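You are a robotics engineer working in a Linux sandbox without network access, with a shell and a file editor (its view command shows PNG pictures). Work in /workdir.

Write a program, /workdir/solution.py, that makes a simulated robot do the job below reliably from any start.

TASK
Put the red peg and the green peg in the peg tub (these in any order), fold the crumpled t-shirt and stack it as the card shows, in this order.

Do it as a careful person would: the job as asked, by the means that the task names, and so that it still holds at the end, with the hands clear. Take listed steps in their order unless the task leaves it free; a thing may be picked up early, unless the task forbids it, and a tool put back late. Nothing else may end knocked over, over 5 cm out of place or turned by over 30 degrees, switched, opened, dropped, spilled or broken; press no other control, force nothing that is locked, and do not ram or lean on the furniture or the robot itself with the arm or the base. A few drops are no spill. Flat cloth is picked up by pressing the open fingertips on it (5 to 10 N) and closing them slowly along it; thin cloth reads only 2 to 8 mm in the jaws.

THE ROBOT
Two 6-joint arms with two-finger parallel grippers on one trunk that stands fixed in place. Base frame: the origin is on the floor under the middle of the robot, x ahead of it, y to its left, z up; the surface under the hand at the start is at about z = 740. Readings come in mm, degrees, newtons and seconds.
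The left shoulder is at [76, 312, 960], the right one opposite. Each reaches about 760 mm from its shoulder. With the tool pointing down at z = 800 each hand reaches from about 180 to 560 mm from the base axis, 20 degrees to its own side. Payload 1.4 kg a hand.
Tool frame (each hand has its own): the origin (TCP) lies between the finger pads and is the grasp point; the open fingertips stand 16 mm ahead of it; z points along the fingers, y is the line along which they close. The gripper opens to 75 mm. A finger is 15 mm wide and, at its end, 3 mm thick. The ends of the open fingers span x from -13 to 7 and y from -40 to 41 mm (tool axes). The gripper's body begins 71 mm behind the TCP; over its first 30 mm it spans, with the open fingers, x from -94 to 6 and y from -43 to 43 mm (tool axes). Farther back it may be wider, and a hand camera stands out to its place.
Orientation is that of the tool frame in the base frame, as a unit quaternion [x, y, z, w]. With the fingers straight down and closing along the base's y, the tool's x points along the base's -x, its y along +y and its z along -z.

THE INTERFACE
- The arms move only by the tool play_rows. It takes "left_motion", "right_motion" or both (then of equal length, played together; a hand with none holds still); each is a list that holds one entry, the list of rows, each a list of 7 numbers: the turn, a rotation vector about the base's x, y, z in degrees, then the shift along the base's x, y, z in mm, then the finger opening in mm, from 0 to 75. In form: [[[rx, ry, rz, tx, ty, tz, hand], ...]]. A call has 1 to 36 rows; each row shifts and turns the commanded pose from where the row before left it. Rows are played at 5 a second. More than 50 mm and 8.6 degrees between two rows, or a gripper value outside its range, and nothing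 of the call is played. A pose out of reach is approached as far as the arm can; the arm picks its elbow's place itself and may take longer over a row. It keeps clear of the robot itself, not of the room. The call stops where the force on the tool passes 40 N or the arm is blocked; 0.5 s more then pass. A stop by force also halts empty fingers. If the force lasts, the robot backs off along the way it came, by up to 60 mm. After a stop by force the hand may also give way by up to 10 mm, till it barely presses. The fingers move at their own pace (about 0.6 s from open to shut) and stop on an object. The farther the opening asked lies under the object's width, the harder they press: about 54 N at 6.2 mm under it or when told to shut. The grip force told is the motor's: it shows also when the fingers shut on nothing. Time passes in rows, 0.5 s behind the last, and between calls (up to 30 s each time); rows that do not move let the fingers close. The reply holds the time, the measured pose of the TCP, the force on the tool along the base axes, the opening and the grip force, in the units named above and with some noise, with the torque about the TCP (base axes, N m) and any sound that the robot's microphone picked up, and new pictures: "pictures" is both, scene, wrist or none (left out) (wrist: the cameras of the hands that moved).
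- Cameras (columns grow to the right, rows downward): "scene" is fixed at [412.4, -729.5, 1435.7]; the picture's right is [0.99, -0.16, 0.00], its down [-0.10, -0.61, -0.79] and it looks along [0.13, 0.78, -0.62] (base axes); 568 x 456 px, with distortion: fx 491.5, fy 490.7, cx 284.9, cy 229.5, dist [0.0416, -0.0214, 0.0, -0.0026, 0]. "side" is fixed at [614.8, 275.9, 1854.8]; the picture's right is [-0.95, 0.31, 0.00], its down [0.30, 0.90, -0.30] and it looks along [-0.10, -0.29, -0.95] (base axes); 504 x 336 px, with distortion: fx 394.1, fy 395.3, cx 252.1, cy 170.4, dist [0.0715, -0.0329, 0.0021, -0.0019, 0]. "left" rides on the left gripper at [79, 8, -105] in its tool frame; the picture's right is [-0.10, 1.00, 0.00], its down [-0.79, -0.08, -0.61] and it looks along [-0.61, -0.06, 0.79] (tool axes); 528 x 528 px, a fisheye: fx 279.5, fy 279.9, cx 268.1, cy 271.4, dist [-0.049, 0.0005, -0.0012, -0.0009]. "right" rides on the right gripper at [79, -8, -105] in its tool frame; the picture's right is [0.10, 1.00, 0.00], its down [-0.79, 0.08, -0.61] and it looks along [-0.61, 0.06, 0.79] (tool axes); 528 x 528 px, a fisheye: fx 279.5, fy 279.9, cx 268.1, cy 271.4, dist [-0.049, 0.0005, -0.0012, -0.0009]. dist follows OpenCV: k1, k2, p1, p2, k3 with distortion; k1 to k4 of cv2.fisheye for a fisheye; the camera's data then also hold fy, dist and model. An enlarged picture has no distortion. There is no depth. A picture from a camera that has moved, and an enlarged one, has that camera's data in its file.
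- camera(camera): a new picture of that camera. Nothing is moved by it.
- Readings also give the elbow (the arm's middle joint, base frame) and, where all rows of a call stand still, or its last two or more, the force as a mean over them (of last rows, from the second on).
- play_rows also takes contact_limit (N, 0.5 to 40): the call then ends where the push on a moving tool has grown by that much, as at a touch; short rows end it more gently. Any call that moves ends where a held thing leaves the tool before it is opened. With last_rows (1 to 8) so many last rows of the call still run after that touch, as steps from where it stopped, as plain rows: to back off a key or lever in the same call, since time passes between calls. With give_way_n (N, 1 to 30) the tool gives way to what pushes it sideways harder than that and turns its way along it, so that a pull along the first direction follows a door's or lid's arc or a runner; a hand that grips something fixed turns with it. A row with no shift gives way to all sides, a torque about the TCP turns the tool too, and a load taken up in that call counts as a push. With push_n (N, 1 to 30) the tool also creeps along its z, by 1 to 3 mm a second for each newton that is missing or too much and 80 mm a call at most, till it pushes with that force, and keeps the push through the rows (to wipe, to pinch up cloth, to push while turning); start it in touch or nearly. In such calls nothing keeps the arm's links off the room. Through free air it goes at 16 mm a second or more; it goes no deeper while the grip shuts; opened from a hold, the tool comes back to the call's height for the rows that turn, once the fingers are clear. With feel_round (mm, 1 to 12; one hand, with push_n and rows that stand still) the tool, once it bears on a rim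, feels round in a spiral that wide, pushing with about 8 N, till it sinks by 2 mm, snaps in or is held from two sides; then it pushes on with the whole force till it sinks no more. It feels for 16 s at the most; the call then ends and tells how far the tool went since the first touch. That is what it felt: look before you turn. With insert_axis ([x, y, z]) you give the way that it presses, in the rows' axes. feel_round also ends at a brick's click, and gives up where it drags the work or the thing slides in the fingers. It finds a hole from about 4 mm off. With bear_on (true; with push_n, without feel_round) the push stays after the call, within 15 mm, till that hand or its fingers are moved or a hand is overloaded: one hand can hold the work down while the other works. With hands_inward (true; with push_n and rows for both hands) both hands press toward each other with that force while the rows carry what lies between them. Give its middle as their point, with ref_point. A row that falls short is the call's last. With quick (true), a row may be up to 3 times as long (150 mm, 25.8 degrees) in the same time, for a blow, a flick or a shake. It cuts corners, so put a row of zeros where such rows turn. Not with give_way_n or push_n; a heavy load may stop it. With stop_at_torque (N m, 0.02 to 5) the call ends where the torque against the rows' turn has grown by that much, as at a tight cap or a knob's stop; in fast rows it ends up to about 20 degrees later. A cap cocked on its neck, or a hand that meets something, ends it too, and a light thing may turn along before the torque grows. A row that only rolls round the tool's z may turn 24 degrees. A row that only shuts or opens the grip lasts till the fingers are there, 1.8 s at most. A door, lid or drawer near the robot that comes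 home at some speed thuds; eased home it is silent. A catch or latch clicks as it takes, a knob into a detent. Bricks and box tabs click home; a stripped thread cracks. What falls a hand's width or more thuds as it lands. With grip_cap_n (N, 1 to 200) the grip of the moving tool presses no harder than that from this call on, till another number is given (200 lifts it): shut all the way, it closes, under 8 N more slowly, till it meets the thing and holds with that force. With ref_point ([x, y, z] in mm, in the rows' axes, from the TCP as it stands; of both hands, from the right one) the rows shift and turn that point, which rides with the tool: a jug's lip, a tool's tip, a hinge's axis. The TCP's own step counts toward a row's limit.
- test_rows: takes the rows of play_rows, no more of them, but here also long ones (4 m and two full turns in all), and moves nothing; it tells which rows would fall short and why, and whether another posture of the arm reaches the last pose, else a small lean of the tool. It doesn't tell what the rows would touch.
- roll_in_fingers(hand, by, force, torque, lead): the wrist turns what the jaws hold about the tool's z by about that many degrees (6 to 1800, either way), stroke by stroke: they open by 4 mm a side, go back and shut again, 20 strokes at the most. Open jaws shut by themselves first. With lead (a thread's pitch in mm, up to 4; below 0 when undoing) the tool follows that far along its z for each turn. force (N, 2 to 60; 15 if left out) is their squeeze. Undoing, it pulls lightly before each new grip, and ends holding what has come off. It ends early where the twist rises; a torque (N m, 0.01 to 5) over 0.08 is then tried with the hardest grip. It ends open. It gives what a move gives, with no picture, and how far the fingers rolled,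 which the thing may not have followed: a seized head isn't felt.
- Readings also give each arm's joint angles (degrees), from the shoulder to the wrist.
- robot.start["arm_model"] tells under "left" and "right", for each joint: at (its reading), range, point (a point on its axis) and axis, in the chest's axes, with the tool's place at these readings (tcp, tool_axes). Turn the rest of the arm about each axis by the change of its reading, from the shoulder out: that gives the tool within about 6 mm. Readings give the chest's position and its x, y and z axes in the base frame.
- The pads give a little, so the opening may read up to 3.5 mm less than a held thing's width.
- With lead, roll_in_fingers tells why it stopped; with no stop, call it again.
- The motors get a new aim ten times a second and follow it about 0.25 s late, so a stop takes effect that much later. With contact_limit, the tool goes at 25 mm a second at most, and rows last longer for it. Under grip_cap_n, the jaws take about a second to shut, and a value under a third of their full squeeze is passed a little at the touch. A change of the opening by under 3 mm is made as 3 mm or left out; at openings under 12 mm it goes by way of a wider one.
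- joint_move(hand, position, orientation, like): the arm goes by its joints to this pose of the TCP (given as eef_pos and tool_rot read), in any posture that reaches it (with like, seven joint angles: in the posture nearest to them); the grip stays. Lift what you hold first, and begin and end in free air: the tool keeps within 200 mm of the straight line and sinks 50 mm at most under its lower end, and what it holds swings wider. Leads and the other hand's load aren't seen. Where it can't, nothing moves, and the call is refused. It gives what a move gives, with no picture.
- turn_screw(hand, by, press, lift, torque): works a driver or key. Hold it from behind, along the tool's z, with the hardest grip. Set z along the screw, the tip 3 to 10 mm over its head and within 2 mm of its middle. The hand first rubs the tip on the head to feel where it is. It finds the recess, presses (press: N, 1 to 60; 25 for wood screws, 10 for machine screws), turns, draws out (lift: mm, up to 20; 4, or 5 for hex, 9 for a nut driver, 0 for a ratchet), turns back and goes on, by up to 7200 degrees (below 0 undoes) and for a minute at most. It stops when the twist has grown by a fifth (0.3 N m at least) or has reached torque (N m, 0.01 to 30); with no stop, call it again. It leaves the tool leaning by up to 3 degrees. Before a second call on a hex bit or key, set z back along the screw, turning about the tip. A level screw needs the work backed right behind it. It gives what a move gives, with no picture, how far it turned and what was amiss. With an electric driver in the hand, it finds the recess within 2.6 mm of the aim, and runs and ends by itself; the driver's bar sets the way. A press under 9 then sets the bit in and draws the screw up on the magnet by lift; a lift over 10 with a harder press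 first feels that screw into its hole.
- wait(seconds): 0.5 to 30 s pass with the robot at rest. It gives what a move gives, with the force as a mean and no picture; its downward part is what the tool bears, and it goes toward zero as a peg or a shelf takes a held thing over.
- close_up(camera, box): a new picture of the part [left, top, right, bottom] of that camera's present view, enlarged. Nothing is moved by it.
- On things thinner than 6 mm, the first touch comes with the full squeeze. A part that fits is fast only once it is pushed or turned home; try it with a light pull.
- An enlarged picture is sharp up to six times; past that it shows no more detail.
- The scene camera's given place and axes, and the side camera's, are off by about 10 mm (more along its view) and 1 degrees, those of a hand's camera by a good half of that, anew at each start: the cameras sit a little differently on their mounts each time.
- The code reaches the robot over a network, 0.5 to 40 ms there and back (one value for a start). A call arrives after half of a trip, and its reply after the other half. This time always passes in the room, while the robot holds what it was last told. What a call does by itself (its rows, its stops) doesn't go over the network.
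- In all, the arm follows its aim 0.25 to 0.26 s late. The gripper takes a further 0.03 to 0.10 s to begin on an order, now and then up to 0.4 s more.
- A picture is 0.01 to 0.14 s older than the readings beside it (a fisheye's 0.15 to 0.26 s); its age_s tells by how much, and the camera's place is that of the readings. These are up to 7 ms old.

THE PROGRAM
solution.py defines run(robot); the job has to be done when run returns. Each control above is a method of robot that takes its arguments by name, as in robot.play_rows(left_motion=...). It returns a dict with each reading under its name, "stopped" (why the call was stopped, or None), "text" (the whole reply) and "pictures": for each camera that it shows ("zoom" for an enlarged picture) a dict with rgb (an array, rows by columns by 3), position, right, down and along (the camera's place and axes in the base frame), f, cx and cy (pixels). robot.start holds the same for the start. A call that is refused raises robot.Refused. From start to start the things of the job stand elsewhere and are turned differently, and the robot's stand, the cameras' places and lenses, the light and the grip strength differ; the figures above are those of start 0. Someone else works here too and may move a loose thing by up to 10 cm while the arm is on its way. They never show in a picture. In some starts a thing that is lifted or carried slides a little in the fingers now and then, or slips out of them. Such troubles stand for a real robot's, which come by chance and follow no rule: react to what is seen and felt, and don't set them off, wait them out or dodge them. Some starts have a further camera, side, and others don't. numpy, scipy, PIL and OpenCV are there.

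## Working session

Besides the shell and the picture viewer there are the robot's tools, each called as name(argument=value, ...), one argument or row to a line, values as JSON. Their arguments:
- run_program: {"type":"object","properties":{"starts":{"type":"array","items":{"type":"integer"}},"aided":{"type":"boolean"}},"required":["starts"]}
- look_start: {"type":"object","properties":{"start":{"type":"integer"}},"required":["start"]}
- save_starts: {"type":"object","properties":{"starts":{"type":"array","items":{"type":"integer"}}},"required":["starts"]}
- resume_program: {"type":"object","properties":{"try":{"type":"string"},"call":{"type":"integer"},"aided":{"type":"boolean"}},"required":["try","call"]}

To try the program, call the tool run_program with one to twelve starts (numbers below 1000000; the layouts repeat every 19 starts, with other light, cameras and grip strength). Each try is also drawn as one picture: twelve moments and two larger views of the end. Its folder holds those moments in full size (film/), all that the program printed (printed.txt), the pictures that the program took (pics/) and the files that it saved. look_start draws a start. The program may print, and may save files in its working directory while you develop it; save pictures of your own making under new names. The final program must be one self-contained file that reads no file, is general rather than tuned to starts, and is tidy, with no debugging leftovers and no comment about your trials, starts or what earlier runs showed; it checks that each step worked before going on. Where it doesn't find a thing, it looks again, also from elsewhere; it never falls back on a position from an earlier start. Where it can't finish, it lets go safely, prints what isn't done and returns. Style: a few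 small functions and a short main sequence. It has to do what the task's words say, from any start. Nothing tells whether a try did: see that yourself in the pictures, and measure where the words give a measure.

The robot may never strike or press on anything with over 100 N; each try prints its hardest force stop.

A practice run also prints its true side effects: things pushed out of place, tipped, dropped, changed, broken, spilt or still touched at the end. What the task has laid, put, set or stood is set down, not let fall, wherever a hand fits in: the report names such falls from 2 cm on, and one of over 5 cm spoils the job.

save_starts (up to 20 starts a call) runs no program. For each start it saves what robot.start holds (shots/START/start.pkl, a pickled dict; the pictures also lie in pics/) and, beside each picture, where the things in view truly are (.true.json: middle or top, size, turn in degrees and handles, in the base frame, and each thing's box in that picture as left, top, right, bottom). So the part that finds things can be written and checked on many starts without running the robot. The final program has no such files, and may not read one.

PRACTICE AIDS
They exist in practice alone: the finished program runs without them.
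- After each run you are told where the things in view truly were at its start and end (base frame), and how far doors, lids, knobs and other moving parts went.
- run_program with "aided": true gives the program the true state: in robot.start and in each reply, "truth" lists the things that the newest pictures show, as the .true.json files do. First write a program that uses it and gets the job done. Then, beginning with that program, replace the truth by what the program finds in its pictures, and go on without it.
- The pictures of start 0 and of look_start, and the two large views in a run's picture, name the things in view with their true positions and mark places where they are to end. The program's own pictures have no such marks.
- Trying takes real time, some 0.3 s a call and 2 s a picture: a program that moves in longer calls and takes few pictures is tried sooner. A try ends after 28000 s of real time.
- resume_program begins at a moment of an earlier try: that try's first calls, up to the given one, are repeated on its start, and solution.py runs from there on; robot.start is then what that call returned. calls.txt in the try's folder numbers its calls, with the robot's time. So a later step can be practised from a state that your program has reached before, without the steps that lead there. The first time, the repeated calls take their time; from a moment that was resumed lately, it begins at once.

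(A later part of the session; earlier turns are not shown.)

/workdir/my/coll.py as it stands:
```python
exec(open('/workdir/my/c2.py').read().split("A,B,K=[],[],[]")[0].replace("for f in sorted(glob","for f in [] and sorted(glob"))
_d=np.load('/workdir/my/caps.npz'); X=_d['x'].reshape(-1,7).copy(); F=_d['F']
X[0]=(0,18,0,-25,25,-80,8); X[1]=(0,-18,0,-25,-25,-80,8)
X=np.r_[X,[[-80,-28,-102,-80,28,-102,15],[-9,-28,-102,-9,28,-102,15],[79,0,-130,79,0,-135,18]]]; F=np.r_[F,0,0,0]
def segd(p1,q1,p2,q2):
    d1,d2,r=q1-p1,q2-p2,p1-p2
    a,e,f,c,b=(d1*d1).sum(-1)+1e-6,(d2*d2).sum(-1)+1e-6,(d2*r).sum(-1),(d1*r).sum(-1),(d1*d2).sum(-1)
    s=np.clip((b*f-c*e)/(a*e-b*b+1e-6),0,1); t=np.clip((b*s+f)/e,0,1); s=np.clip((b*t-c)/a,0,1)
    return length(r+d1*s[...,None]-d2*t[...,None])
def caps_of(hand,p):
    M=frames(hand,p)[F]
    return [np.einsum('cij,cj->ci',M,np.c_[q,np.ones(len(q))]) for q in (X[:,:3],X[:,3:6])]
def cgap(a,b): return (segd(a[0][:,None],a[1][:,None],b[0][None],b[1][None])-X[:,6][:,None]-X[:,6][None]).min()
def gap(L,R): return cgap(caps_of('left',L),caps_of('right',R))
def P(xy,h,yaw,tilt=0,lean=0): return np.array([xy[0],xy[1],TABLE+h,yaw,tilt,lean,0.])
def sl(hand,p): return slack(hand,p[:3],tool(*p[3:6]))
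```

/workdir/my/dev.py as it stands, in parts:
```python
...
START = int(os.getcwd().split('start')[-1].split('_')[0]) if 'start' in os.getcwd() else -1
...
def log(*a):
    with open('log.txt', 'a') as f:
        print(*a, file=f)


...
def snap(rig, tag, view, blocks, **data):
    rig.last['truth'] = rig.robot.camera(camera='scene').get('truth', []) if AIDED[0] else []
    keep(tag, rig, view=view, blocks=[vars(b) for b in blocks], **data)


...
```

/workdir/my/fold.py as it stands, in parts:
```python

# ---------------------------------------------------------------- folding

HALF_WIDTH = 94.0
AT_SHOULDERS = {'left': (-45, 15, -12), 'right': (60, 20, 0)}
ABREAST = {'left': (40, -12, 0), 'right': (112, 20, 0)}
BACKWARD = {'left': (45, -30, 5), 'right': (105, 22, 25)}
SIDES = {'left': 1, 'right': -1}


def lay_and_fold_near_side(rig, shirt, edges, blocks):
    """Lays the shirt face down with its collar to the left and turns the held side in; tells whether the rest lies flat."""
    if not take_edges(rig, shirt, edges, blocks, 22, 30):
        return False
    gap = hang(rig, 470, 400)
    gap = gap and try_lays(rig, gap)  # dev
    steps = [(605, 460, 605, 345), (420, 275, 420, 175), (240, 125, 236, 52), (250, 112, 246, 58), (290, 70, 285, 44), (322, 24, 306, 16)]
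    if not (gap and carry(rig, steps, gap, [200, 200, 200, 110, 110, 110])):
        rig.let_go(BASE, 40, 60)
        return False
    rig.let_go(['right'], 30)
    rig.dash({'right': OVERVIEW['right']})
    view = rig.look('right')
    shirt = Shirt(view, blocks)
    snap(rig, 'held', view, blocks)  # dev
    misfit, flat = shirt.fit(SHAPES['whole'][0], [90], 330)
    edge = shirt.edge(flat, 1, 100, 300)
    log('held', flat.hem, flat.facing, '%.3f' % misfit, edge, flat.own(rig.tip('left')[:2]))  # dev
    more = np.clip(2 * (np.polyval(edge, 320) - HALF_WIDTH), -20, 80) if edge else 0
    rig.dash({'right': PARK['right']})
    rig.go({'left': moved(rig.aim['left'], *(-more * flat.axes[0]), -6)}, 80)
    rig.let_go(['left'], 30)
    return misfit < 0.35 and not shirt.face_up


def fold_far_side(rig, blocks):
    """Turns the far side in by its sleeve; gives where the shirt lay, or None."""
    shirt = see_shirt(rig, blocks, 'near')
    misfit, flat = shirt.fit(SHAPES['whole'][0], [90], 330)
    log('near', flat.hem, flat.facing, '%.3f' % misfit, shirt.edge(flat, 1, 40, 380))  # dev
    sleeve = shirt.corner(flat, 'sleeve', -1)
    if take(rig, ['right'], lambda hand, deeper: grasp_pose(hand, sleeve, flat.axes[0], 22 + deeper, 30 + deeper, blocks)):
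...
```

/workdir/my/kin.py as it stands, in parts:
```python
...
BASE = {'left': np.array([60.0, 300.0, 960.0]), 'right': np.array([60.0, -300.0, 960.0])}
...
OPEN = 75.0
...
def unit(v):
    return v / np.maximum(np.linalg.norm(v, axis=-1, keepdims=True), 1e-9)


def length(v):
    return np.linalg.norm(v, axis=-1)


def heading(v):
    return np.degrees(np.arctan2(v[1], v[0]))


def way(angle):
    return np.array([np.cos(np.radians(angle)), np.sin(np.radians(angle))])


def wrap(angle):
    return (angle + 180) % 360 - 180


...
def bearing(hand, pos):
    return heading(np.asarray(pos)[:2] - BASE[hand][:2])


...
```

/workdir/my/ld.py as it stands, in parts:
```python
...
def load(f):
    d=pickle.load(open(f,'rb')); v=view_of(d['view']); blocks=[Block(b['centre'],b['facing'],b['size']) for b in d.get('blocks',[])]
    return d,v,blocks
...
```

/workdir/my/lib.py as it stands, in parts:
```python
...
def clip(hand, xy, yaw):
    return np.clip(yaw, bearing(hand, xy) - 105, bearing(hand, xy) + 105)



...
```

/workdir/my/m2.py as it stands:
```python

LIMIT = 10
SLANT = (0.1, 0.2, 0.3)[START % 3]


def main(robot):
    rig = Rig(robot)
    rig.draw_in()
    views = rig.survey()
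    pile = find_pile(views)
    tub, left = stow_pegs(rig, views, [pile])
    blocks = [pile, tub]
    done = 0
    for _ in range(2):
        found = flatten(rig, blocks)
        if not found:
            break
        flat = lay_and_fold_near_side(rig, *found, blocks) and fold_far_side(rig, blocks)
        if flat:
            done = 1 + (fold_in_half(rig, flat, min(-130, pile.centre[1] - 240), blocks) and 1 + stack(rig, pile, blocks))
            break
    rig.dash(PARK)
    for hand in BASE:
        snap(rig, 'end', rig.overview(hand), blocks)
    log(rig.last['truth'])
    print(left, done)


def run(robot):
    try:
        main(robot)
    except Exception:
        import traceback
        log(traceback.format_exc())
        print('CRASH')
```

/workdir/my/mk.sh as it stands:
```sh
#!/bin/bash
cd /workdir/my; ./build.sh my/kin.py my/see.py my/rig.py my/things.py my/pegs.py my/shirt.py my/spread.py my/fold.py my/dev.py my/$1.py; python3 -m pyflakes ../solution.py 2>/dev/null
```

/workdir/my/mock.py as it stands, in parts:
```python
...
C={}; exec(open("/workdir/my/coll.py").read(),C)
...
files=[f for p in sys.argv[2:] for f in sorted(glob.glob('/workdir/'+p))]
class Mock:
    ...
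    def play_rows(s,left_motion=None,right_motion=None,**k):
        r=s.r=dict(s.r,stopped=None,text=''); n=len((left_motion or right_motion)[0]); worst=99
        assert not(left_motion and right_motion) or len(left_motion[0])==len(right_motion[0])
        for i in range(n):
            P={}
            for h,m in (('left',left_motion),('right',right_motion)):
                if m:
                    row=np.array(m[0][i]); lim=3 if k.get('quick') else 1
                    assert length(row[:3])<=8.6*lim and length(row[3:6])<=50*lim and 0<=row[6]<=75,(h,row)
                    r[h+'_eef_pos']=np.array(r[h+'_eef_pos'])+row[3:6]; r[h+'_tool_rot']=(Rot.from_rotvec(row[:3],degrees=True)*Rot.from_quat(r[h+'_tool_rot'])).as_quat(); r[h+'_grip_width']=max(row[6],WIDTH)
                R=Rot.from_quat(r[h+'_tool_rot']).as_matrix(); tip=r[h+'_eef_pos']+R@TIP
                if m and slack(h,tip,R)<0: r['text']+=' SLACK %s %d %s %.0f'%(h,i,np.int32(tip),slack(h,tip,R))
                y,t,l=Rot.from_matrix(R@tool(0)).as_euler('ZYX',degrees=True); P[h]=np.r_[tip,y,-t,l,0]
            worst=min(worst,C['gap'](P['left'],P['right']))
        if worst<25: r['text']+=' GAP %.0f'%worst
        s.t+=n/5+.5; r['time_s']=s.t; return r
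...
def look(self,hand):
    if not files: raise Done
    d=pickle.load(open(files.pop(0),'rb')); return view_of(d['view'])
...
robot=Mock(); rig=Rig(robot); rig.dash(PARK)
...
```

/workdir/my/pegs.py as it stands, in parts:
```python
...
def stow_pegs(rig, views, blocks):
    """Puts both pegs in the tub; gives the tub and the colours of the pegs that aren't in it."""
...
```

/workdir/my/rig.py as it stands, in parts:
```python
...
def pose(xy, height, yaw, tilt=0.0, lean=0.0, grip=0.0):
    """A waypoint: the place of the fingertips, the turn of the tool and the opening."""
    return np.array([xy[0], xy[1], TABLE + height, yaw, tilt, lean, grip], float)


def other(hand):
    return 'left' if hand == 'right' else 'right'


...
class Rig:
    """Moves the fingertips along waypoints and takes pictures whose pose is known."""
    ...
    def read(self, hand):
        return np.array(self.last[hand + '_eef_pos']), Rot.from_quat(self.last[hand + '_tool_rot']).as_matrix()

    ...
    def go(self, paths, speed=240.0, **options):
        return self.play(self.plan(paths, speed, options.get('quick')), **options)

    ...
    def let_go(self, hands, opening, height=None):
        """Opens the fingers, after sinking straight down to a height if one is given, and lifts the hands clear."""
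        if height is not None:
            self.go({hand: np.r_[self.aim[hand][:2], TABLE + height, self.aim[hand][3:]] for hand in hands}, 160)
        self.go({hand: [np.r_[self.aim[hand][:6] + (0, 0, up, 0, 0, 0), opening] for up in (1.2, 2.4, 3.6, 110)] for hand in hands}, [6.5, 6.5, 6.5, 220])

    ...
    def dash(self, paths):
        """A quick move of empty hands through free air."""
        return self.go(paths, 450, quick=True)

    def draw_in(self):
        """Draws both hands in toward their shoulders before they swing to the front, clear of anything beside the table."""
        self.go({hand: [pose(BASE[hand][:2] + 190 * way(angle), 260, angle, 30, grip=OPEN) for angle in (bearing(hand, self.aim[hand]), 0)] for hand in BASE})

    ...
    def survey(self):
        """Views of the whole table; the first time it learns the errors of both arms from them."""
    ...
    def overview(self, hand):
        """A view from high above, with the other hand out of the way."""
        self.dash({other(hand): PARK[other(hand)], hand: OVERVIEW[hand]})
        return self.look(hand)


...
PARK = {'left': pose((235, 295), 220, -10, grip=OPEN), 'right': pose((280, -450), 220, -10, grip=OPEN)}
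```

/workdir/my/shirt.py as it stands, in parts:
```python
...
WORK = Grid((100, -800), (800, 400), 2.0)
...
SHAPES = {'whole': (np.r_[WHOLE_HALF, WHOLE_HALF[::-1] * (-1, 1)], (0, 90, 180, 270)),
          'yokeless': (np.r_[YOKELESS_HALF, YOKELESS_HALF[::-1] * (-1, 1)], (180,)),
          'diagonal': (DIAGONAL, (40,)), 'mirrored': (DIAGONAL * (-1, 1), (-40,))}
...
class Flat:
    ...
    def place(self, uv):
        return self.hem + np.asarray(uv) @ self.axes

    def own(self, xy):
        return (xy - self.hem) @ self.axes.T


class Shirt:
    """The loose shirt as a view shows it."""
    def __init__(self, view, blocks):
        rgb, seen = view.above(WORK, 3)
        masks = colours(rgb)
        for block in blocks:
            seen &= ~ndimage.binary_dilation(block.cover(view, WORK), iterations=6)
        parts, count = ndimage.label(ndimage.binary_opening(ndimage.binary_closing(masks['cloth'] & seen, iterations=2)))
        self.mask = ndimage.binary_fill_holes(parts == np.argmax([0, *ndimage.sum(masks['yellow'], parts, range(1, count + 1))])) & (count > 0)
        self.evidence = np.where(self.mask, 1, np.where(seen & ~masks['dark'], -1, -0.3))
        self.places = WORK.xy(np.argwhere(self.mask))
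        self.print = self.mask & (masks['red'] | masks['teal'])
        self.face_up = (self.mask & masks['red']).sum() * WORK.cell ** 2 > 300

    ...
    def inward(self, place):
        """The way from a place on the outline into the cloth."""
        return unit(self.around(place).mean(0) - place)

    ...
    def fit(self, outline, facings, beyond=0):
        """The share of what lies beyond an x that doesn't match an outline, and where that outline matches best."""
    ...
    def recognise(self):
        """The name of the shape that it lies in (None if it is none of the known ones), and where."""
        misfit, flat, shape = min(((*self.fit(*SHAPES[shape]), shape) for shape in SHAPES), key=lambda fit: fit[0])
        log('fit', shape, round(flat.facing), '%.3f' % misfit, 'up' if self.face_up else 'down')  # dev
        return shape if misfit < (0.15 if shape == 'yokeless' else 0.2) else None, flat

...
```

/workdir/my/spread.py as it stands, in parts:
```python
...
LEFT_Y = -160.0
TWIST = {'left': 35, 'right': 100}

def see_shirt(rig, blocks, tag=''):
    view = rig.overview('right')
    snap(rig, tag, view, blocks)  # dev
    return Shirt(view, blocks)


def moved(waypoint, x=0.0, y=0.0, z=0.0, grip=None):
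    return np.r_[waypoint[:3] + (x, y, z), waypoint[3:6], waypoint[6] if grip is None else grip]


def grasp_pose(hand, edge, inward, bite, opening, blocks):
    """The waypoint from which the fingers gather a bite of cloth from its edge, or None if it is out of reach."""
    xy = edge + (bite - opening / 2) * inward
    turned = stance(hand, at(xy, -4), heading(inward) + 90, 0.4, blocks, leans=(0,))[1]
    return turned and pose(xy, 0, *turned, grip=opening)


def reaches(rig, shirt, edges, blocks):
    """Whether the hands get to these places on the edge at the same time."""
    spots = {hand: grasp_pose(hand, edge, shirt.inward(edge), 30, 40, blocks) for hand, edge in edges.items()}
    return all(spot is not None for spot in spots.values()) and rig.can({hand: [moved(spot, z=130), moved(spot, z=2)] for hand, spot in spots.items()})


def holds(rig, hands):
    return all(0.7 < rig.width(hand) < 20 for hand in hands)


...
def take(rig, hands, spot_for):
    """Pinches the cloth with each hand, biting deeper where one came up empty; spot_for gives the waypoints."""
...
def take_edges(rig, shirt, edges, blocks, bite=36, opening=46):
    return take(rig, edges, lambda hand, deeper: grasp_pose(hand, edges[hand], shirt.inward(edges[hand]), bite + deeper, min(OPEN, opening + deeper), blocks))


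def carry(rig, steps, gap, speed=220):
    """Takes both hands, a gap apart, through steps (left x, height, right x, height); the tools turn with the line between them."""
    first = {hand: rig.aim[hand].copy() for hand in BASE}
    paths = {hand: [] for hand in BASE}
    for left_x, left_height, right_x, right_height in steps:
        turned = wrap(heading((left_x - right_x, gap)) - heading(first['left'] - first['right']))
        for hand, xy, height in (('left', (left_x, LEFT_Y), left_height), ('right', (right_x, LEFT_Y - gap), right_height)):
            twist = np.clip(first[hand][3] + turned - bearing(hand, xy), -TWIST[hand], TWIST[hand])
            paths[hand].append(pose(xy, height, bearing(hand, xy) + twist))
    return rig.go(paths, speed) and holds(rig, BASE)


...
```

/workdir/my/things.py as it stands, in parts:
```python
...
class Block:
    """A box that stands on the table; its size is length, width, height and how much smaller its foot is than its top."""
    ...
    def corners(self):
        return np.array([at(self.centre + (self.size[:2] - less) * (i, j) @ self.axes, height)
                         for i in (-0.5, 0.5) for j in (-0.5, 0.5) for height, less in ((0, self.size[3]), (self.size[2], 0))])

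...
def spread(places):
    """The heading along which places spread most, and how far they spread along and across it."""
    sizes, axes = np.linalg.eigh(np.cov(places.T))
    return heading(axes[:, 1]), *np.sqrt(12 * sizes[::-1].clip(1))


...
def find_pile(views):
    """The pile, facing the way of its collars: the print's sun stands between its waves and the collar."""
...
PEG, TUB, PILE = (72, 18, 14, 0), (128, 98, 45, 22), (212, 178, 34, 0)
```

```bash
cd /workdir; python3 - <<'E'
s=open('my/shirt.py').read()
s=s.replace("self.face_up = (self.mask & masks['red']).sum() * WORK.cell ** 2 > 300","self.face_up = self.print.sum() * WORK.cell ** 2 > 500")
open('my/shirt.py','w').write(s)

s=open('my/spread.py').read()
a=s.index('def carry(')
s=s[:a]+'''def carry(rig, steps, gap, speed=220, left_y=LEFT_Y):
    """Takes both hands, a gap apart, through steps (left x, height, right x, height); the tools turn with the line between them."""
    first = {hand: rig.aim[hand].copy() for hand in BASE}
    paths = {hand: [] for hand in BASE}
    for left_x, left_height, right_x, right_height in steps:
        turned = wrap(heading((left_x - right_x, gap)) - heading(first['left'] - first['right']))
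        for hand, xy, height in (('left', (left_x, left_y), left_height), ('right', (right_x, left_y - gap), right_height)):
            paths[hand].append(pose(xy, height, bearing(hand, xy) + np.clip(first[hand][3] + turned - bearing(hand, xy), -TWIST[hand], TWIST[hand])))
    return rig.go(paths, speed) and holds(rig, BASE)


def lift(rig):
    return rig.go({hand: moved(rig.aim[hand], z=70) for hand in BASE})


def stretch(rig):
    """Lifts the shirt by both hands and draws them apart till it is taut; gives the gap between them, or None."""
    gap = length(rig.aim['left'][:2] - rig.aim['right'][:2]) - 20
    lift(rig)
    while carry(rig, [(420, 440, 420, 440)], gap):
        lag = gap - (rig.tip('left') - rig.tip('right'))[1]
        log('stretch', round(gap), round(lag), np.round(rig.last['left_force']), np.round(rig.last['right_force']))  # dev
        if lag > 9 or gap > 480:
            return gap - 2.5 * max(lag - 6, 0)
        gap += 25


def spread_out(rig, shirt, edges, blocks):
    """Hangs the shirt from two places and lays it down toward the robot."""
    if take_edges(rig, shirt, edges, blocks):
        gap = stretch(rig)
        laid = gap and carry(rig, [(x, height, x, height) for x, height in ((595, 440), (570, 360), (410, 180), (258, 20))], gap)
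        rig.let_go(BASE, 44, None if laid else 60)


def string_out(rig, shirt, tips, side, blocks):
    """Hangs the shirt from the first of the tips in reach and trails it over the table, so that this tip ends up at one side and the corner farthest from it at the other."""
    tip = next((tip for tip in tips if grasp_pose('right', tip, shirt.inward(tip), 42, 60, blocks) is not None), tips[0])
    if take_edges(rig, shirt, {'right': tip}, blocks, 42, 60):
        path = [pose((340, y), height, bearing('right', (340, y))) for y, height in TRAILS[side]]
        laid = rig.go({'right': [moved(rig.aim['right'], z=140), *path]}) and holds(rig, ['right'])
        rig.let_go(['right'], 50, None if laid else 60)


def flatten(rig, blocks):
    """Spreads the shirt by its ends till the hem corner and the sleeve of its own right side offer themselves; gives it and those places, or None."""
    trailing, chance = None, np.random.default_rng(0)
    for count in range(LIMIT):
        shirt = see_shirt(rig, blocks, 'look')
        shape, flat = shirt.recognise()
        ends = {hand: shirt.tips(way(90 * side))[0] for hand, side in SIDES.items()}
        if shape:
            own_right = 1 if shirt.face_up else -1
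            edges = {'left': shirt.corner(flat, 'hem', own_right), 'right': shirt.corner(flat, 'sleeve', own_right)}
            if shape == 'mirrored' and shirt.face_up and reaches(rig, shirt, edges, blocks):
                return shirt, edges
            hem_hidden = shape == ('diagonal' if shirt.face_up else 'mirrored')
            tip, side = (shirt.corner(flat, 'sleeve', -own_right), 'right') if hem_hidden else (edges['left'], 'left')
            tips = [tip, *shirt.tips(way(-90))]
        elif trailing and length(ends['left'] - ends['right']) > 420 and reaches(rig, shirt, ends, blocks):
            spread_out(rig, shirt, ends, blocks)
            trailing = None
            continue
        elif trailing:
            tips, side = shirt.tips(way(90 * SIDES[trailing])), 'right'
        else:
            tips, side = shirt.tips(way(chance.uniform(-50, 50) if count else -90)), 'left'
        string_out(rig, shirt, tips, side, blocks)
        trailing = other(side)
'''
s=s.replace("TWIST = {'left': 35, 'right': 100}","""TWIST = {'left': 100, 'right': 100}
SIDES = {'left': 1, 'right': -1}
TRAILS = {'left': ((-420, 540), (-690, 545), (-400, 275), (-115, 22)), 'right': ((-330, 540), (-100, 545), (-380, 275), (-650, 22))}""")
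open('my/spread.py','w').write(s)

open('my/fold.py','w').write('''

# ---------------------------------------------------------------- folding

HALF_WIDTH = 90.0
FOLD_Y = -110.0
SIDE_VIEW = pose((300, -120), 280, 10, 3, -28, OPEN)
IN_LINE = {'left': (42, 6, -8), 'right': (120, 10, 8)}
RAISED = {'left': (30, 8, -22), 'right': (120, 30, -14)}
TURNING = {'left': (-10, 10, -12), 'right': (92, 28, -6)}
ABREAST = {'left': (-50, 16, 0), 'right': (55, 33, -10)}
BACKWARD = {'left': (-58, 8, -24), 'right': (55, 2, 28)}


def lay_and_fold_near_side(rig, shirt, edges, blocks):
    """Lays the shirt face down with its collar to the right and turns the held side in; tells whether the rest lies flat."""
    if not take_edges(rig, shirt, edges, blocks, 22, 30):
        return False
    left_y = min(-150, *(block.corners()[:, 1].min() - 35 for block in blocks))
    steps = [(400, 400, 440, 470), (595, 390, 605, 460), DIP, (420, 170, 420, 275), (236, 52, 240, 125), (246, 58, 250, 112), (285, 44, 290, 70), (306, 16, 322, 24)]
    if not (lift(rig) and carry(rig, steps, GAP, [220, 220, 200, 200, 200, 110, 110, 110], left_y)):
        rig.let_go(BASE, 40, 60)
        return False
    rig.let_go(['left'], 30)
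    rig.dash({'left': SIDE_VIEW})
    view = rig.look('left')
    shirt = Shirt(view, blocks)
    snap(rig, 'held', view, blocks)  # dev
    misfit, flat = shirt.fit(SHAPES['whole'][0], [-90], 330)
    edge = shirt.edge(flat, -1, 100, 300)
    log('held', flat.hem, flat.facing, '%.3f' % misfit, edge, flat.own(rig.tip('right')[:2]), GAP, DIP)  # dev
    more = np.clip(2 * (-np.polyval(edge, 320) - HALF_WIDTH), -20, 80) if edge else 0
    rig.dash({'left': PARK['left']})
    rig.go({'right': moved(rig.aim['right'], *(more * flat.axes[0]), -6)}, 80)
    rig.let_go(['right'], 30)
    return misfit < 0.4 and not shirt.face_up


def flip(rig, edge, inward, flap, blocks):
    """Turns a flap of that width over by its edge with the right hand."""
    if not take(rig, ['right'], lambda hand, deeper: grasp_pose(hand, edge, unit(inward), 22 + deeper, 30 + deeper, blocks)):
        return False
    spot, end = rig.aim['right'], edge + (2 * flap - 20) * inward
    rig.go({'right': [pose(spot[:2] + share * (end - spot[:2]), height, spot[3], (1 - share) * spot[4])
                      for share, height in ((0.12, 0.3 * flap), (0.5, 0.65 * flap), (0.85, 0.4 * flap + 5), (1, 18))]}, 150)
    rig.let_go(['right'], 30)
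    return True


def fold_far_side(rig, blocks):
    """Turns the far side in by its sleeve, and then its hem corner if that hasn't followed; gives the strip and where the shirt lay, or None."""
    shirt = see_shirt(rig, blocks, 'near')
    misfit, flat = shirt.fit(SHAPES['whole'][0], [-90], 330)
    sleeve = shirt.corner(flat, 'sleeve', 1)
    log('near', flat.hem, flat.facing, '%.3f' % misfit, shirt.edge(flat, -1, 40, 380), flat.own(sleeve), SLANT)  # dev
    if flip(rig, sleeve, np.array([-1, SLANT]) @ flat.axes, flat.own(sleeve)[0] - HALF_WIDTH, blocks):
        shirt = see_shirt(rig, blocks, 'strip')
        corner = shirt.corner(flat, 'hem', 1)
        log('strip', shirt.edge(flat, -1, 40, 380), shirt.edge(flat, 1, 40, 380), flat.own(corner))  # dev
        if flat.own(corner)[0] > HALF_WIDTH + 35:
            flip(rig, corner + 15 * flat.axes[1], -flat.axes[0], flat.own(corner)[0] - HALF_WIDTH, blocks)
            shirt = see_shirt(rig, blocks, 'strip')
        return shirt, flat


def take_corners(rig, shirt, back):
    """Takes the two corners of the folded shirt's end that points along a heading, the near one with the left hand; gives their gap."""
    def spot_for(hand, deeper):
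        outward = way(back + 45 * SIDES[hand])
        return pose(shirt.places[(shirt.places @ outward).argmax()] - (12 + deeper / 2) * outward, 0, *IN_LINE[hand], grip=40 + deeper)

    rig.dash({hand: moved(spot_for(hand, 0), 0, 130 * side, 150) for hand, side in SIDES.items()})
    return take(rig, BASE, spot_for) and length(rig.tip('left') - rig.tip('right'))


def swing(rig, steps, gap, speed):
    """Takes both hands, a gap apart, through steps (middle, height, heading from the right hand to the left, the tools' turns)."""
    return rig.go({hand: [pose(middle + side * gap / 2 * way(across), height, *turns[hand]) for middle, height, across, turns in steps]
                   for hand, side in SIDES.items()}, speed) and holds(rig, BASE)


def between(rig):
    return (rig.aim['left'][:2] + rig.aim['right'][:2]) / 2


def fold_in_half(rig, shirt, flat):
    """Lifts the hem, draws the strip along by it till its collar is in reach of both hands, and lays the hem on the shoulders."""
    gap = take_corners(rig, shirt, flat.facing + 180)
    if not gap:
        return False
    start, x = between(rig), flat.place((0, 330))[0]
    log('half', start, gap, x)  # dev
    steps = [(start + (0, 15), 50, 180, IN_LINE), ((x, FOLD_Y + 40), 140, 180, RAISED), ((x, FOLD_Y + 120), 155, 180, RAISED),
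             ((x, FOLD_Y), 195, 180, RAISED), ((x, FOLD_Y - 150), 75, 180, IN_LINE), ((x, FOLD_Y - 195), 28, 180, IN_LINE)]
    laid = swing(rig, steps, gap, 140)
    rig.let_go(BASE, 34, None if laid else 60)
    return laid


def stack(rig, pile, blocks):
    """Hangs the folded shirt by the corners of its fold, turns it and lays it on the pile, face up and collar first."""
    shirt = see_shirt(rig, blocks, 'packet')
    log('packet', cv2.minAreaRect(np.float32(shirt.places)))  # dev
    gap = take_corners(rig, shirt, 90)
    if not gap:
        return False
    start, across = between(rig), pile.facing + 90
    over = lambda ahead: pile.centre + max(ahead, 188 - pile.centre[0]) * pile.axes[0]
    log('stack', start, gap)  # dev
    steps = [(start - (0, 10), 80, 180, IN_LINE), (start - (0, 20), 260, 180, RAISED), ((start + over(140)) / 2, 290, 135, TURNING), (over(140), 285, across, ABREAST)]
    lay = [(over(20), 185, across, ABREAST), (over(-80), 90, across, BACKWARD), (over(-102), 60, across, BACKWARD)]
    laid = swing(rig, steps + lay, gap, [180] * 4 + [130] * 3)
    rig.let_go(BASE, 34, None if laid else 80)
    return laid
''')
open('my/m2.py','w').write('''
LIMIT = 9
SLANT = (0.0, 0.1)[START // 2 % 2]
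GAP = (305, 325, 345)[START % 3]
DIP = ((585, 320, 590, 440), (510, 285, 515, 370))[START % 2]


def main(robot):
    rig = Rig(robot)
    rig.draw_in()
    views = rig.survey()
    pile = find_pile(views)
    tub, left = stow_pegs(rig, views, [pile])
    blocks = [pile, tub]
    done = 0
    found = flatten(rig, blocks)
    strip = found and lay_and_fold_near_side(rig, *found, blocks) and fold_far_side(rig, blocks)
    if strip:
        done = 1 + (fold_in_half(rig, *strip) and 1 + stack(rig, pile, blocks))
    rig.dash(PARK)
    for hand in BASE:
        snap(rig, 'end', rig.overview(hand), blocks)
    log(rig.last['truth'])
    print(left, done)


def run(robot):
    try:
        main(robot)
    except Exception:
        import traceback
        log(traceback.format_exc())
        print('CRASH')
''')
E
my/mk.sh m2
cat > /tmp/e.py <<'E'
found=flatten(rig,blocks)
E
python3 my/mock.py "$(cat /tmp/e.py)" runs/032_start0/k0[12]* runs/031_start0/k04* runs/031_start1/k09* runs/032_start4/k04* runs/032_start2/k04* runs/031_start2/k05* runs/031_start0/k05*; grep -v -e '^pinch' /tmp/mock_start16/log.txt | sed 's/ e\[[^]]*\] F\[[^]]*\]//g; s/ f0//g' | cut -c1-200
```

```text
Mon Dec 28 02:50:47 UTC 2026
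  [1.7|0] l [235 295 960] w75.0 r [ 280 -450  960] w75.0 
  [3.6|0] l [235 295 960] w75.0 r [ 300 -215 1090] w75.0 
fit whole 117 1.000 down
  [5.5|0] r [ 443 -184  870] w60.0 
  [7.2|0] r [ 443 -184  742] w60.0 
  [8.9|0] r [ 443 -184  732] w3.0 
  [16.6|0] r [ 340 -368  987] e- F[0 0 0] w3.0 
  [18.7|0] r [ 340 -115  762] w3.0 
  [20.4|0] r [ 340 -115  872] w50.0 
  [21.9|0] l [235 295 960] w75.0 r [ 300 -215 1090] w75.0 
fit whole -103 1.000 down
  [24.6|1] r [ 267 -429  870] w60.0 
  [26.3|1] r [ 267 -429  742] w60.0 
  [28.0|1] r [ 267 -429  732] w3.0 
  [35.7|1] r [ 340 -318 1075] e- F[0 0 0] w3.0 
  [38.8|1] r [ 340 -650  762] w3.0 
  [40.5|1] r [ 340 -650  872] w50.0 
  [42.6|1] l [235 295 960] w75.0 r [ 300 -215 1090] w75.0 
fit mirrored -53 1.158 down
can ok
  [44.1|1] l [ 335 -119  870] w46.0 r [ 416 -586  870] w46.0 
  [45.8|1] l [ 335 -119  742] w46.0 r [ 416 -586  742] w46.0 
  [47.5|1] l [ 335 -119  732] w3.0 r [ 416 -586  732] w3.0 
  [48.4|1] l [ 335 -119  802] w3.0 r [ 416 -586  802] w3.0 
  [50.9|1] l [ 420 -160 1180] w3.0 r [ 420 -614 1180] w3.0 
stretch 454 0 [-1.  1. -1.] [ 0. -0. -0.]
  [51.6|1] l [ 420 -160 1180] w3.0 r [ 420 -639 1180] w3.0 
stretch 479 0 [-1.  1. -1.] [ 0. -0. -0.]
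  [52.3|1] l [ 420 -160 1180] w3.0 r [ 420 -664 1180] w3.0 
stretch 504 0 [-1.  1. -1.] [ 0. -0. -0.]
  [57.0|1] l [ 258 -160  760] w3.0 r [ 258 -664  760] w3.0  SLACK left 20 [ 257 -159  760] -2
  [58.7|1] l [ 258 -160  870] w44.0 r [ 258 -664  870] w44.0  SLACK left 0 [ 257 -159  761] -2 SLACK left 1 [ 257 -159  762] -2 SLACK left 2 [ 257 -159  763] -2 SLACK left 3 [ 257 -159  799] -2
  [60.4|1] l [235 295 960] w75.0 r [ 300 -215 1090] w75.0 
fit mirrored -39 0.060 down
  [62.5|1] r [ 550 -299  870] w60.0 
  [64.2|1] r [ 550 -299  742] w60.0 
  [65.9|1] r [ 550 -299  732] w3.0 
  [73.6|1] r [ 340 -349 1045] e- F[0 0 0] w3.0 
  [76.3|1] r [ 340 -650  762] w3.0 
  [78.0|1] r [ 340 -650  872] w50.0 
  [80.1|1] l [235 295 960] w75.0 r [ 300 -215 1090] w75.0 
fit yokeless -179 0.046 down
  [83.0|2] r [ 511 -244  870] w60.0 
  [84.7|2] r [ 511 -244  742] w60.0 
  [86.4|2] r [ 511 -244  732] w3.0 
  [94.1|2] r [ 340 -368  987] e- F[0 0 0] w3.0 
  [96.2|2] r [ 340 -115  762] w3.0 
  [97.9|2] r [ 340 -115  872] w50.0 
  [99.4|2] l [235 295 960] w75.0 r [ 300 -215 1090] w75.0 
fit diagonal 40 0.048 down
  [101.7|2] r [ 253 -641  870] w60.0 
  [103.4|2] r [ 253 -641  742] w60.0 
  [105.1|2] r [ 253 -641  732] w3.0 
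  [112.8|2] r [ 340 -368  987] e- F[0 0 0] w3.0 
  [114.9|2] r [ 340 -115  762] w3.0 
  [116.6|2] r [ 340 -115  872] w50.0 
  [118.1|2] l [235 295 960] w75.0 r [ 300 -215 1090] w75.0 
fit diagonal 39 0.055 up
  [121.0|2] r [ 539 -520  870] w60.0 
  [122.7|2] r [ 540 -520  742] w60.0 
  [124.4|2] r [ 540 -520  732] w3.0 
  [132.1|2] r [ 340 -177 1283] e- F[0 0 0] w3.0 
  [137.8|2] r [ 340 -650  762] w3.0 
  [139.5|2] r [ 340 -650  872] w50.0 
  [141.6|2] l [235 295 960] w75.0 r [ 300 -215 1090] w75.0 
fit mirrored -39 0.066 up
can ok
```

```bash
cd /workdir; sed -i "s/TWIST = {'left': 100, 'right': 100}/TWIST = {'left': (-50, 33), 'right': (-100, 100)}/; s/, -TWIST\[hand\], TWIST\[hand\])/, *TWIST[hand])/" my/spread.py; my/mk.sh m2
cat > my/mirror.py <<'E'
# mirrored copies of 032 states for dry runs (about y = -345)
import pickle,sys,numpy as np,os
os.makedirs('/workdir/mir',exist_ok=True)
for f,g,y0 in (('032_start0/k14_held','a',-345),('032_start0/k15_near','b',-345),('032_start0/k16_strip','c',-345)):
    d=pickle.load(open(f'/workdir/runs/{f}.pkl','rb')); v=d['view']
    v['place']=v['place']*(1,-1,1)+(0,2*y0,0); v['axes']=v['axes']*(1,-1,1)
    pickle.dump(d,open(f'/workdir/mir/{g}.pkl','wb'))
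d=pickle.load(open('/workdir/runs/032_start4/k16_packet.pkl','rb')); d['view']['place']=d['view']['place']+(-30,-90,0); pickle.dump(d,open('/workdir/mir/d.pkl','wb'))
E
python3 my/mirror.py
cat > /tmp/e.py <<'E'
found=flatten(rig,blocks)
lay_and_fold_near_side(rig,*found,blocks); strip=fold_far_side(rig,blocks); fold_in_half(rig,*strip)
f=files[0]
for c,fa in (((280,123),3),((283,70),-8),((289,263),9),((336,64),0),((336,216),0),((335,381),3)):
    files[:]=[f]; stack(rig,Block(c,fa,PILE),blocks)
E
python3 my/mock.py "$(cat /tmp/e.py)" runs/031_start0/k05* 'mir/*.pkl'; grep -v -e '^pinch' /tmp/mock_start16/log.txt | sed 's/ e\[[^]]*\] F\[[^]]*\]//g; s/ f0//g' | cut -c1-250
```

```text
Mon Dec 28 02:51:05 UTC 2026
  [1.7|0] l [235 295 960] w75.0 r [ 280 -450  960] w75.0 
  [3.6|0] l [235 295 960] w75.0 r [ 300 -215 1090] w75.0 
fit mirrored -39 0.066 up
can ok
  [5.7|0] l [ 252 -157  870] w30.0 r [ 545 -288  870] w30.0 
  [7.4|0] l [ 252 -157  742] w30.0 r [ 544 -288  742] w30.0 
  [9.1|0] l [ 252 -157  732] w3.0 r [ 544 -288  732] w3.0 
  [10.0|0] l [ 252 -157  802] w3.0 r [ 545 -288  802] w3.0 
  [17.7|1] l [ 246 -150  798] e- F[-1  1 -1] w3.0 r [ 250 -475  852] e- F[0 0 0] w3.0 
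  [19.4|1] l [ 306 -150  756] w3.0 r [ 322 -475  764] w3.0 
  [21.1|1] l [ 306 -150  866] w30.0 
  [22.2|1] l [ 300 -120 1020] w75.0 
held [ 370.3 -155.5] -89.28691882504425 0.239 (np.float64(-0.07910679667181265), np.float64(-93.3316612491398)) [-52.3 318.9] 325 (585, 320, 590, 440)
  [23.7|1] l [235 295 960] w75.0 
  [25.0|1] r [ 379 -474  758] w3.0 
  [26.7|1] r [ 379 -474  868] w30.0 
  [29.4|1] l [235 295 960] w75.0 r [ 300 -215 1090] w75.0 
near [ 365.3 -156.4] -86.786980249175 0.033 (np.float64(-0.04697176808312358), np.float64(-91.48253996554415)) [236.  305.3] 0.0
  [31.7|1] r [ 611 -448  870] w30.0 
  [33.4|1] r [ 611 -448  742] w30.0 
  [35.1|1] r [ 611 -448  732] w3.0 
  [38.4|1] r [ 346 -463  758] w3.0 
  [40.1|1] r [ 346 -463  868] w30.0 
  [42.4|1] l [235 295 960] w75.0 r [ 300 -215 1090] w75.0 
strip (np.float64(-0.05604838675279211), np.float64(-87.62497703093499)) (np.float64(0.039573793469954495), np.float64(72.73460504562776)) [71.3 -8.4]
  [43.7|1] l [287 -48 890] w40.0 r [ 428 -283  890] w40.0 
  [44.6|1] l [ 287 -178  870] w40.0 r [ 428 -153  870] w40.0  GAP 11
  [46.3|1] l [ 287 -178  742] w40.0 r [ 428 -153  742] w40.0  GAP 23
  [48.0|1] l [ 287 -178  732] w3.0 r [ 428 -153  732] w3.0  GAP 23
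half [ 357.5 -165.5] 143.25109579602105 383.7851813032421
  [53.7|1] l [ 312 -305  768] w3.0 r [ 455 -305  768] w3.0  GAP 11
  [55.4|1] l [ 312 -305  878] w34.0 r [ 455 -305  878] w34.0 
  [57.3|1] l [235 295 960] w75.0 r [ 300 -215 1090] w75.0  GAP 15
packet ((358.1942138671875, -253.17230224609375), (199.60693359375, 292.58978271484375), 1.450216293334961)
  [58.6|1] l [269 -20 890] w40.0 r [ 425 -261  890] w40.0 
  [59.5|1] l [ 269 -150  870] w40.0 r [ 425 -131  870] w40.0  GAP 15
  [61.2|1] l [ 269 -150  742] w40.0 r [ 425 -131  742] w40.0 
  [62.9|1] l [ 269 -150  732] w3.0 r [ 425 -131  732] w3.0 
stack [ 347.  -140.5] 158.2338218017354
  [70.6|1] l [190 198 815] e- F[-1  1 -1] w3.0 r [198  40 815] e- F[0 0 0] w3.0 
  [71.3|1] l [184 197 800] w3.0 r [192  39 800] w3.0 
  [73.0|1] l [184 197 910] w34.0 r [192  39 910] w34.0 
  [74.7|1] l [235 295 960] w75.0 r [ 300 -215 1090] w75.0 
packet ((358.1942138671875, -253.17230224609375), (199.60693359375, 292.58978271484375), 1.450216293334961)
  [76.0|1] l [269 -20 890] w40.0 r [ 425 -261  890] w40.0 
  [76.9|1] l [ 269 -150  870] w40.0 r [ 425 -131  870] w40.0  GAP 15
  [78.6|1] l [ 269 -150  742] w40.0 r [ 425 -131  742] w40.0 
  [80.3|1] l [ 269 -150  732] w3.0 r [ 425 -131  732] w3.0 
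stack [ 347.  -140.5] 158.23098471929703
  [88.0|1] l [200 162 800] w3.0 r [178   5 800] w3.0 
  [89.7|1] l [200 162 910] w34.0 r [178   5 910] w34.0 
  [91.4|1] l [235 295 960] w75.0 r [ 300 -215 1090] w75.0 
packet ((358.1942138671875, -253.17230224609375), (199.60693359375, 292.58978271484375), 1.450216293334961)
  [92.7|1] l [269 -20 890] w40.0 r [ 425 -261  890] w40.0 
  [93.6|1] l [ 269 -150  870] w40.0 r [ 425 -131  870] w40.0  GAP 15
  [95.3|1] l [ 269 -150  742] w40.0 r [ 425 -131  742] w40.0 
  [97.0|1] l [ 269 -150  732] w3.0 r [ 425 -131  732] w3.0 
stack [ 347.  -140.5] 158.2166790459277
  [104.7|2] l [230 334 862] e- F[-1  1 -1] w3.0 r [255 178 862] e- F[0 0 0] w3.0 
  [106.0|2] l [177 325 800] w3.0 r [202 169 800] w3.0 
  [107.7|2] l [177 325 910] w34.0 r [202 169 910] w34.0 
  [109.2|2] l [235 295 960] w75.0 r [ 300 -215 1090] w75.0 
packet ((358.1942138671875, -253.17230224609375), (199.60693359375, 292.58978271484375), 1.450216293334961)
  [110.5|2] l [269 -20 890] w40.0 r [ 425 -261  890] w40.0 
  [111.4|2] l [ 269 -150  870] w40.0 r [ 425 -131  870] w40.0  GAP 15
  [113.1|2] l [ 269 -150  742] w40.0 r [ 425 -131  742] w40.0 
  [114.8|2] l [ 269 -150  732] w3.0 r [ 425 -131  732] w3.0 
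stack [ 347.  -140.5] 158.23420584866963
  [122.5|2] l [234 143 800] w3.0 r [234 -15 800] w3.0 
  [124.2|2] l [234 143 910] w34.0 r [234 -15 910] w34.0 
  [125.9|2] l [235 295 960] w75.0 r [ 300 -215 1090] w75.0 
packet ((358.1942138671875, -253.17230224609375), (199.60693359375, 292.58978271484375), 1.450216293334961)
  [127.2|2] l [269 -20 890] w40.0 r [ 425 -261  890] w40.0 
  [128.1|2] l [ 269 -150  870] w40.0 r [ 425 -131  870] w40.0  GAP 15
  [129.8|2] l [ 269 -150  742] w40.0 r [ 425 -131  742] w40.0 
  [131.5|2] l [ 269 -150  732] w3.0 r [ 425 -131  732] w3.0 
stack [ 347.  -140.5] 158.21333211197742
  [139.2|2] l [273 295 846] e- F[-1  1 -1] w3.0 r [273 137 846] e- F[0 0 0] w3.0 
  [140.3|2] l [234 295 800] w3.0 r [234 137 800] w3.0 
  [142.0|2] l [234 295 910] w34.0 r [234 137 910] w34.0 
  [143.5|2] l [235 295 960] w75.0 r [ 300 -215 1090] w75.0 
packet ((358.1942138671875, -253.17230224609375), (199.60693359375, 292.58978271484375), 1.450216293334961)
  [144.8|2] l [269 -20 890] w40.0 r [ 426 -261  890] w40.0 
  [145.7|2] l [ 269 -150  870] w40.0 r [ 426 -131  870] w40.0  GAP 15
  [147.4|2] l [ 269 -150  742] w40.0 r [ 426 -131  742] w40.0 
  [149.1|2] l [ 269 -150  732] w3.0 r [ 426 -131  732] w3.0 
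stack [ 347.  -140.5] 158.2314766349224
  [156.8|2] l [368 462 939] e- F[-1  1 -1] w3.0 r [376 304 939] e- F[0 0 0] w3.0 
  [159.1|2] l [229 455 800] w3.0 r [237 297 800] w3.0 
  [160.8|2] l [229 455 910] w34.0 r [237 297 910] w34.0 
```

```bash
cd /workdir; python3 - <<'E'
s=open('my/fold.py').read()
a=s.index('def take_corners(')
s=s[:a]+'''def take_corners(rig, shirt, back):
    """Takes the two corners of the folded shirt's end that points along a heading, the near one with the left hand."""
    def spot_for(hand, deeper):
        outward = way(back + 45 * SIDES[hand])
        return pose(shirt.places[(shirt.places @ outward).argmax()] - (12 + deeper / 2) * outward, 0, *IN_LINE[hand], grip=40 + deeper)

    rig.dash({'left': moved(spot_for('left', 0), -10, 60, 140), 'right': moved(spot_for('right', 0), 40, 0, 150)})
    return take(rig, BASE, spot_for)


def fold_in_half(rig, shirt, flat):
    """Lifts the hem, draws the strip along by it till its collar is in reach of both hands, and lays the hem on the shoulders."""
    if not take_corners(rig, shirt, flat.facing + 180):
        return False
    held = {hand: rig.tip(hand)[:2] for hand in BASE}
    chest = shirt.places[abs(flat.own(shirt.places)[:, 1] - 320) < 70].mean(0)
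    back = unit((held['left'] + held['right']) / 2 - chest)
    crease = (shirt.places @ back).min() + LENGTH
    log('half', held, chest, heading(back), crease)  # dev
    paths = {}
    for hand, xy in held.items():
        radius = xy @ back - crease
        pivot = xy + (FOLD_Y - crease - radius) * back
        paths[hand] = [pose(xy + 15 * back, 50, *IN_LINE[hand])] + [pose(pivot + radius * along * back, radius * up, *turns[hand]) for along, up, turns in OVER_THE_FOLD]
    laid = rig.go(paths, 140) and holds(rig, BASE)
    rig.let_go(BASE, 34, None if laid else 60)
    rig.dash({'left': PARK['left']})
    return laid


def swing(rig, steps, speed):
    """Takes both hands, as far apart as they are, through steps (middle, height, heading from the right hand to the left, the tools' turns)."""
    gap = length(rig.tip('left') - rig.tip('right'))
    return rig.go({hand: [pose(np.maximum(middle + side * gap / 2 * way(across), (185, -np.inf)), height, *turns[hand]) for middle, height, across, turns in steps]
                   for hand, side in SIDES.items()}, speed) and holds(rig, BASE)


def stack(rig, pile, blocks):
    """Hangs the folded shirt by the corners of its fold, turns it and lays it on the pile, face up and collar first."""
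    shirt = see_shirt(rig, blocks, 'packet')
    log('packet', cv2.minAreaRect(np.float32(shirt.places)))  # dev
    if not take_corners(rig, shirt, 90):
        return False
    start, across = (rig.aim['left'][:2] + rig.aim['right'][:2]) / 2, pile.facing + 90
    over = lambda ahead: pile.centre + ahead * pile.axes[0]
    log('stack', start, pile.centre, pile.facing)  # dev
    steps = [(start - (0, 10), 80, 180, IN_LINE), (start - (0, 20), 260, 180, RAISED), ((start + over(140)) / 2, 290, 135, TURNING), (over(140), 285, across, ABREAST)]
    lay = [(over(20), 185, across, ABREAST), (over(-80), 90, across, BACKWARD), (over(-102), 60, across, BACKWARD)]
    laid = swing(rig, steps + lay, [180] * 4 + [130] * 3)
    rig.let_go(BASE, 34, None if laid else 80)
    return laid
'''
s=s.replace("FOLD_Y = -110.0","LENGTH = 222.0\nFOLD_Y = -110.0").replace("\n\ndef lay_and_fold","OVER_THE_FOLD = ((0.2, 0.7, RAISED), (0.6, 0.78, RAISED), (0, 0.98, RAISED), (-0.75, 0.38, IN_LINE), (-0.98, 0.14, IN_LINE))\n\n\ndef lay_and_fold",1)
open('my/fold.py','w').write(s)
s=open('my/mock.py').read()
s=s.replace("worst=min(worst,C['gap'](P['left'],P['right']))","g=C['gap'](P['left'],P['right']); where=(i,np.int32(P['left']),np.int32(P['right'])) if g<worst else where; worst=min(worst,g)").replace("worst=99","worst=99; where=None").replace("' GAP %.0f'%worst","' GAP %.0f %s %s %s'%(worst,*where)")
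open('my/mock.py','w').write(s)
E
my/mk.sh m2;  python3 my/mock.py "$(cat /tmp/e.py)" runs/031_start0/k05* 'mir/*.pkl'; grep -v -e '^pinch' /tmp/mock_start16/log.txt | sed 's/ e\[[^]]*\] F\[[^]]*\]//g; s/ f0//g' | cut -c1-250 | sed -n '/^strip/,$p' | head -30; grep -c -e GAP -e SLACK /tmp/mock_start16/log.txt
```

```text
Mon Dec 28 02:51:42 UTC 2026
strip (np.float64(-0.05604838675279211), np.float64(-87.62497703093499)) (np.float64(0.039573793469954495), np.float64(72.73460504562776)) [71.3 -8.4]
  [43.9|1] l [ 277 -118  880] w40.0 r [ 468 -153  890] w40.0 
  [44.6|1] l [ 287 -178  870] w40.0 r [ 428 -153  870] w40.0  GAP 10 0 [ 286 -178  869   42    5   -8    0] [ 428 -152  869  119    9    7    0]
  [46.3|1] l [ 287 -178  742] w40.0 r [ 428 -153  742] w40.0  GAP 23 1 [ 286 -177  807   42    5   -7    0] [ 428 -152  807  119    9    7    0]
  [48.0|1] l [ 287 -178  732] w3.0 r [ 428 -153  732] w3.0  GAP 23 0 [ 286 -177  733   42    5   -7    0] [ 428 -152  732  119    9    7    0]
half {'left': array([ 286.9, -177.9]), 'right': array([ 428. , -152.9])} [ 374.6 -477.8] 93.1366787111562 -396.2524181168201
  [54.3|1] l [ 293 -293  768] w3.0 r [ 436 -302  771] w3.0  GAP 10 5 [ 283 -108  835   36    7  -15    0] [424 -90 842 119  20  -2   0]
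  [56.0|1] l [ 293 -293  878] w34.0 r [ 436 -302  881] w34.0 
  [57.9|1] l [235 295 960] w75.0 
  [59.0|1] l [235 295 960] w75.0 r [ 300 -215 1090] w75.0 
packet ((358.1942138671875, -253.17230224609375), (199.60693359375, 292.58978271484375), 1.450216293334961)
  [60.5|1] l [259 -90 880] w40.0 r [ 466 -130  890] w40.0 
  [61.2|1] l [ 269 -150  870] w40.0 r [ 426 -131  870] w40.0  GAP 15 0 [ 268 -150  870   42    5   -8    0] [ 425 -130  869  119    9    7    0]
  [62.9|1] l [ 269 -150  742] w40.0 r [ 426 -131  742] w40.0 
  [64.6|1] l [ 269 -150  732] w3.0 r [ 426 -131  732] w3.0 
stack [ 347.  -140.5] [280. 123.] 3
  [72.3|1] l [190 197 815] e- F[-1  1 -1] w3.0 r [195  39 815] e- F[0 0 0] w3.0 
  [73.0|1] l [185 197 800] w3.0 r [185  39 800] w3.0 
  [74.7|1] l [185 197 910] w34.0 r [185  39 910] w34.0 
  [76.4|1] l [235 295 960] w75.0 r [ 300 -215 1090] w75.0 
packet ((358.1942138671875, -253.17230224609375), (199.60693359375, 292.58978271484375), 1.450216293334961)
  [77.9|1] l [259 -90 880] w40.0 r [ 466 -130  890] w40.0 
  [78.6|1] l [ 269 -150  870] w40.0 r [ 425 -131  870] w40.0  GAP 15 0 [ 268 -150  870   42    6   -8    0] [ 425 -130  869  120   10    7    0]
  [80.3|1] l [ 269 -150  742] w40.0 r [ 425 -131  742] w40.0 
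  [82.0|1] l [ 269 -150  732] w3.0 r [ 425 -131  732] w3.0 
stack [ 347.  -140.5] [283.  70.] -8
  [89.7|1] l [193 163 800] w3.0 r [185   6 800] w3.0 
  [91.4|1] l [193 163 910] w34.0 r [185   6 910] w34.0 
  [93.1|1] l [235 295 960] w75.0 r [ 300 -215 1090] w75.0 
packet ((358.1942138671875, -253.17230224609375), (199.60693359375, 292.58978271484375), 1.450216293334961)
10
```

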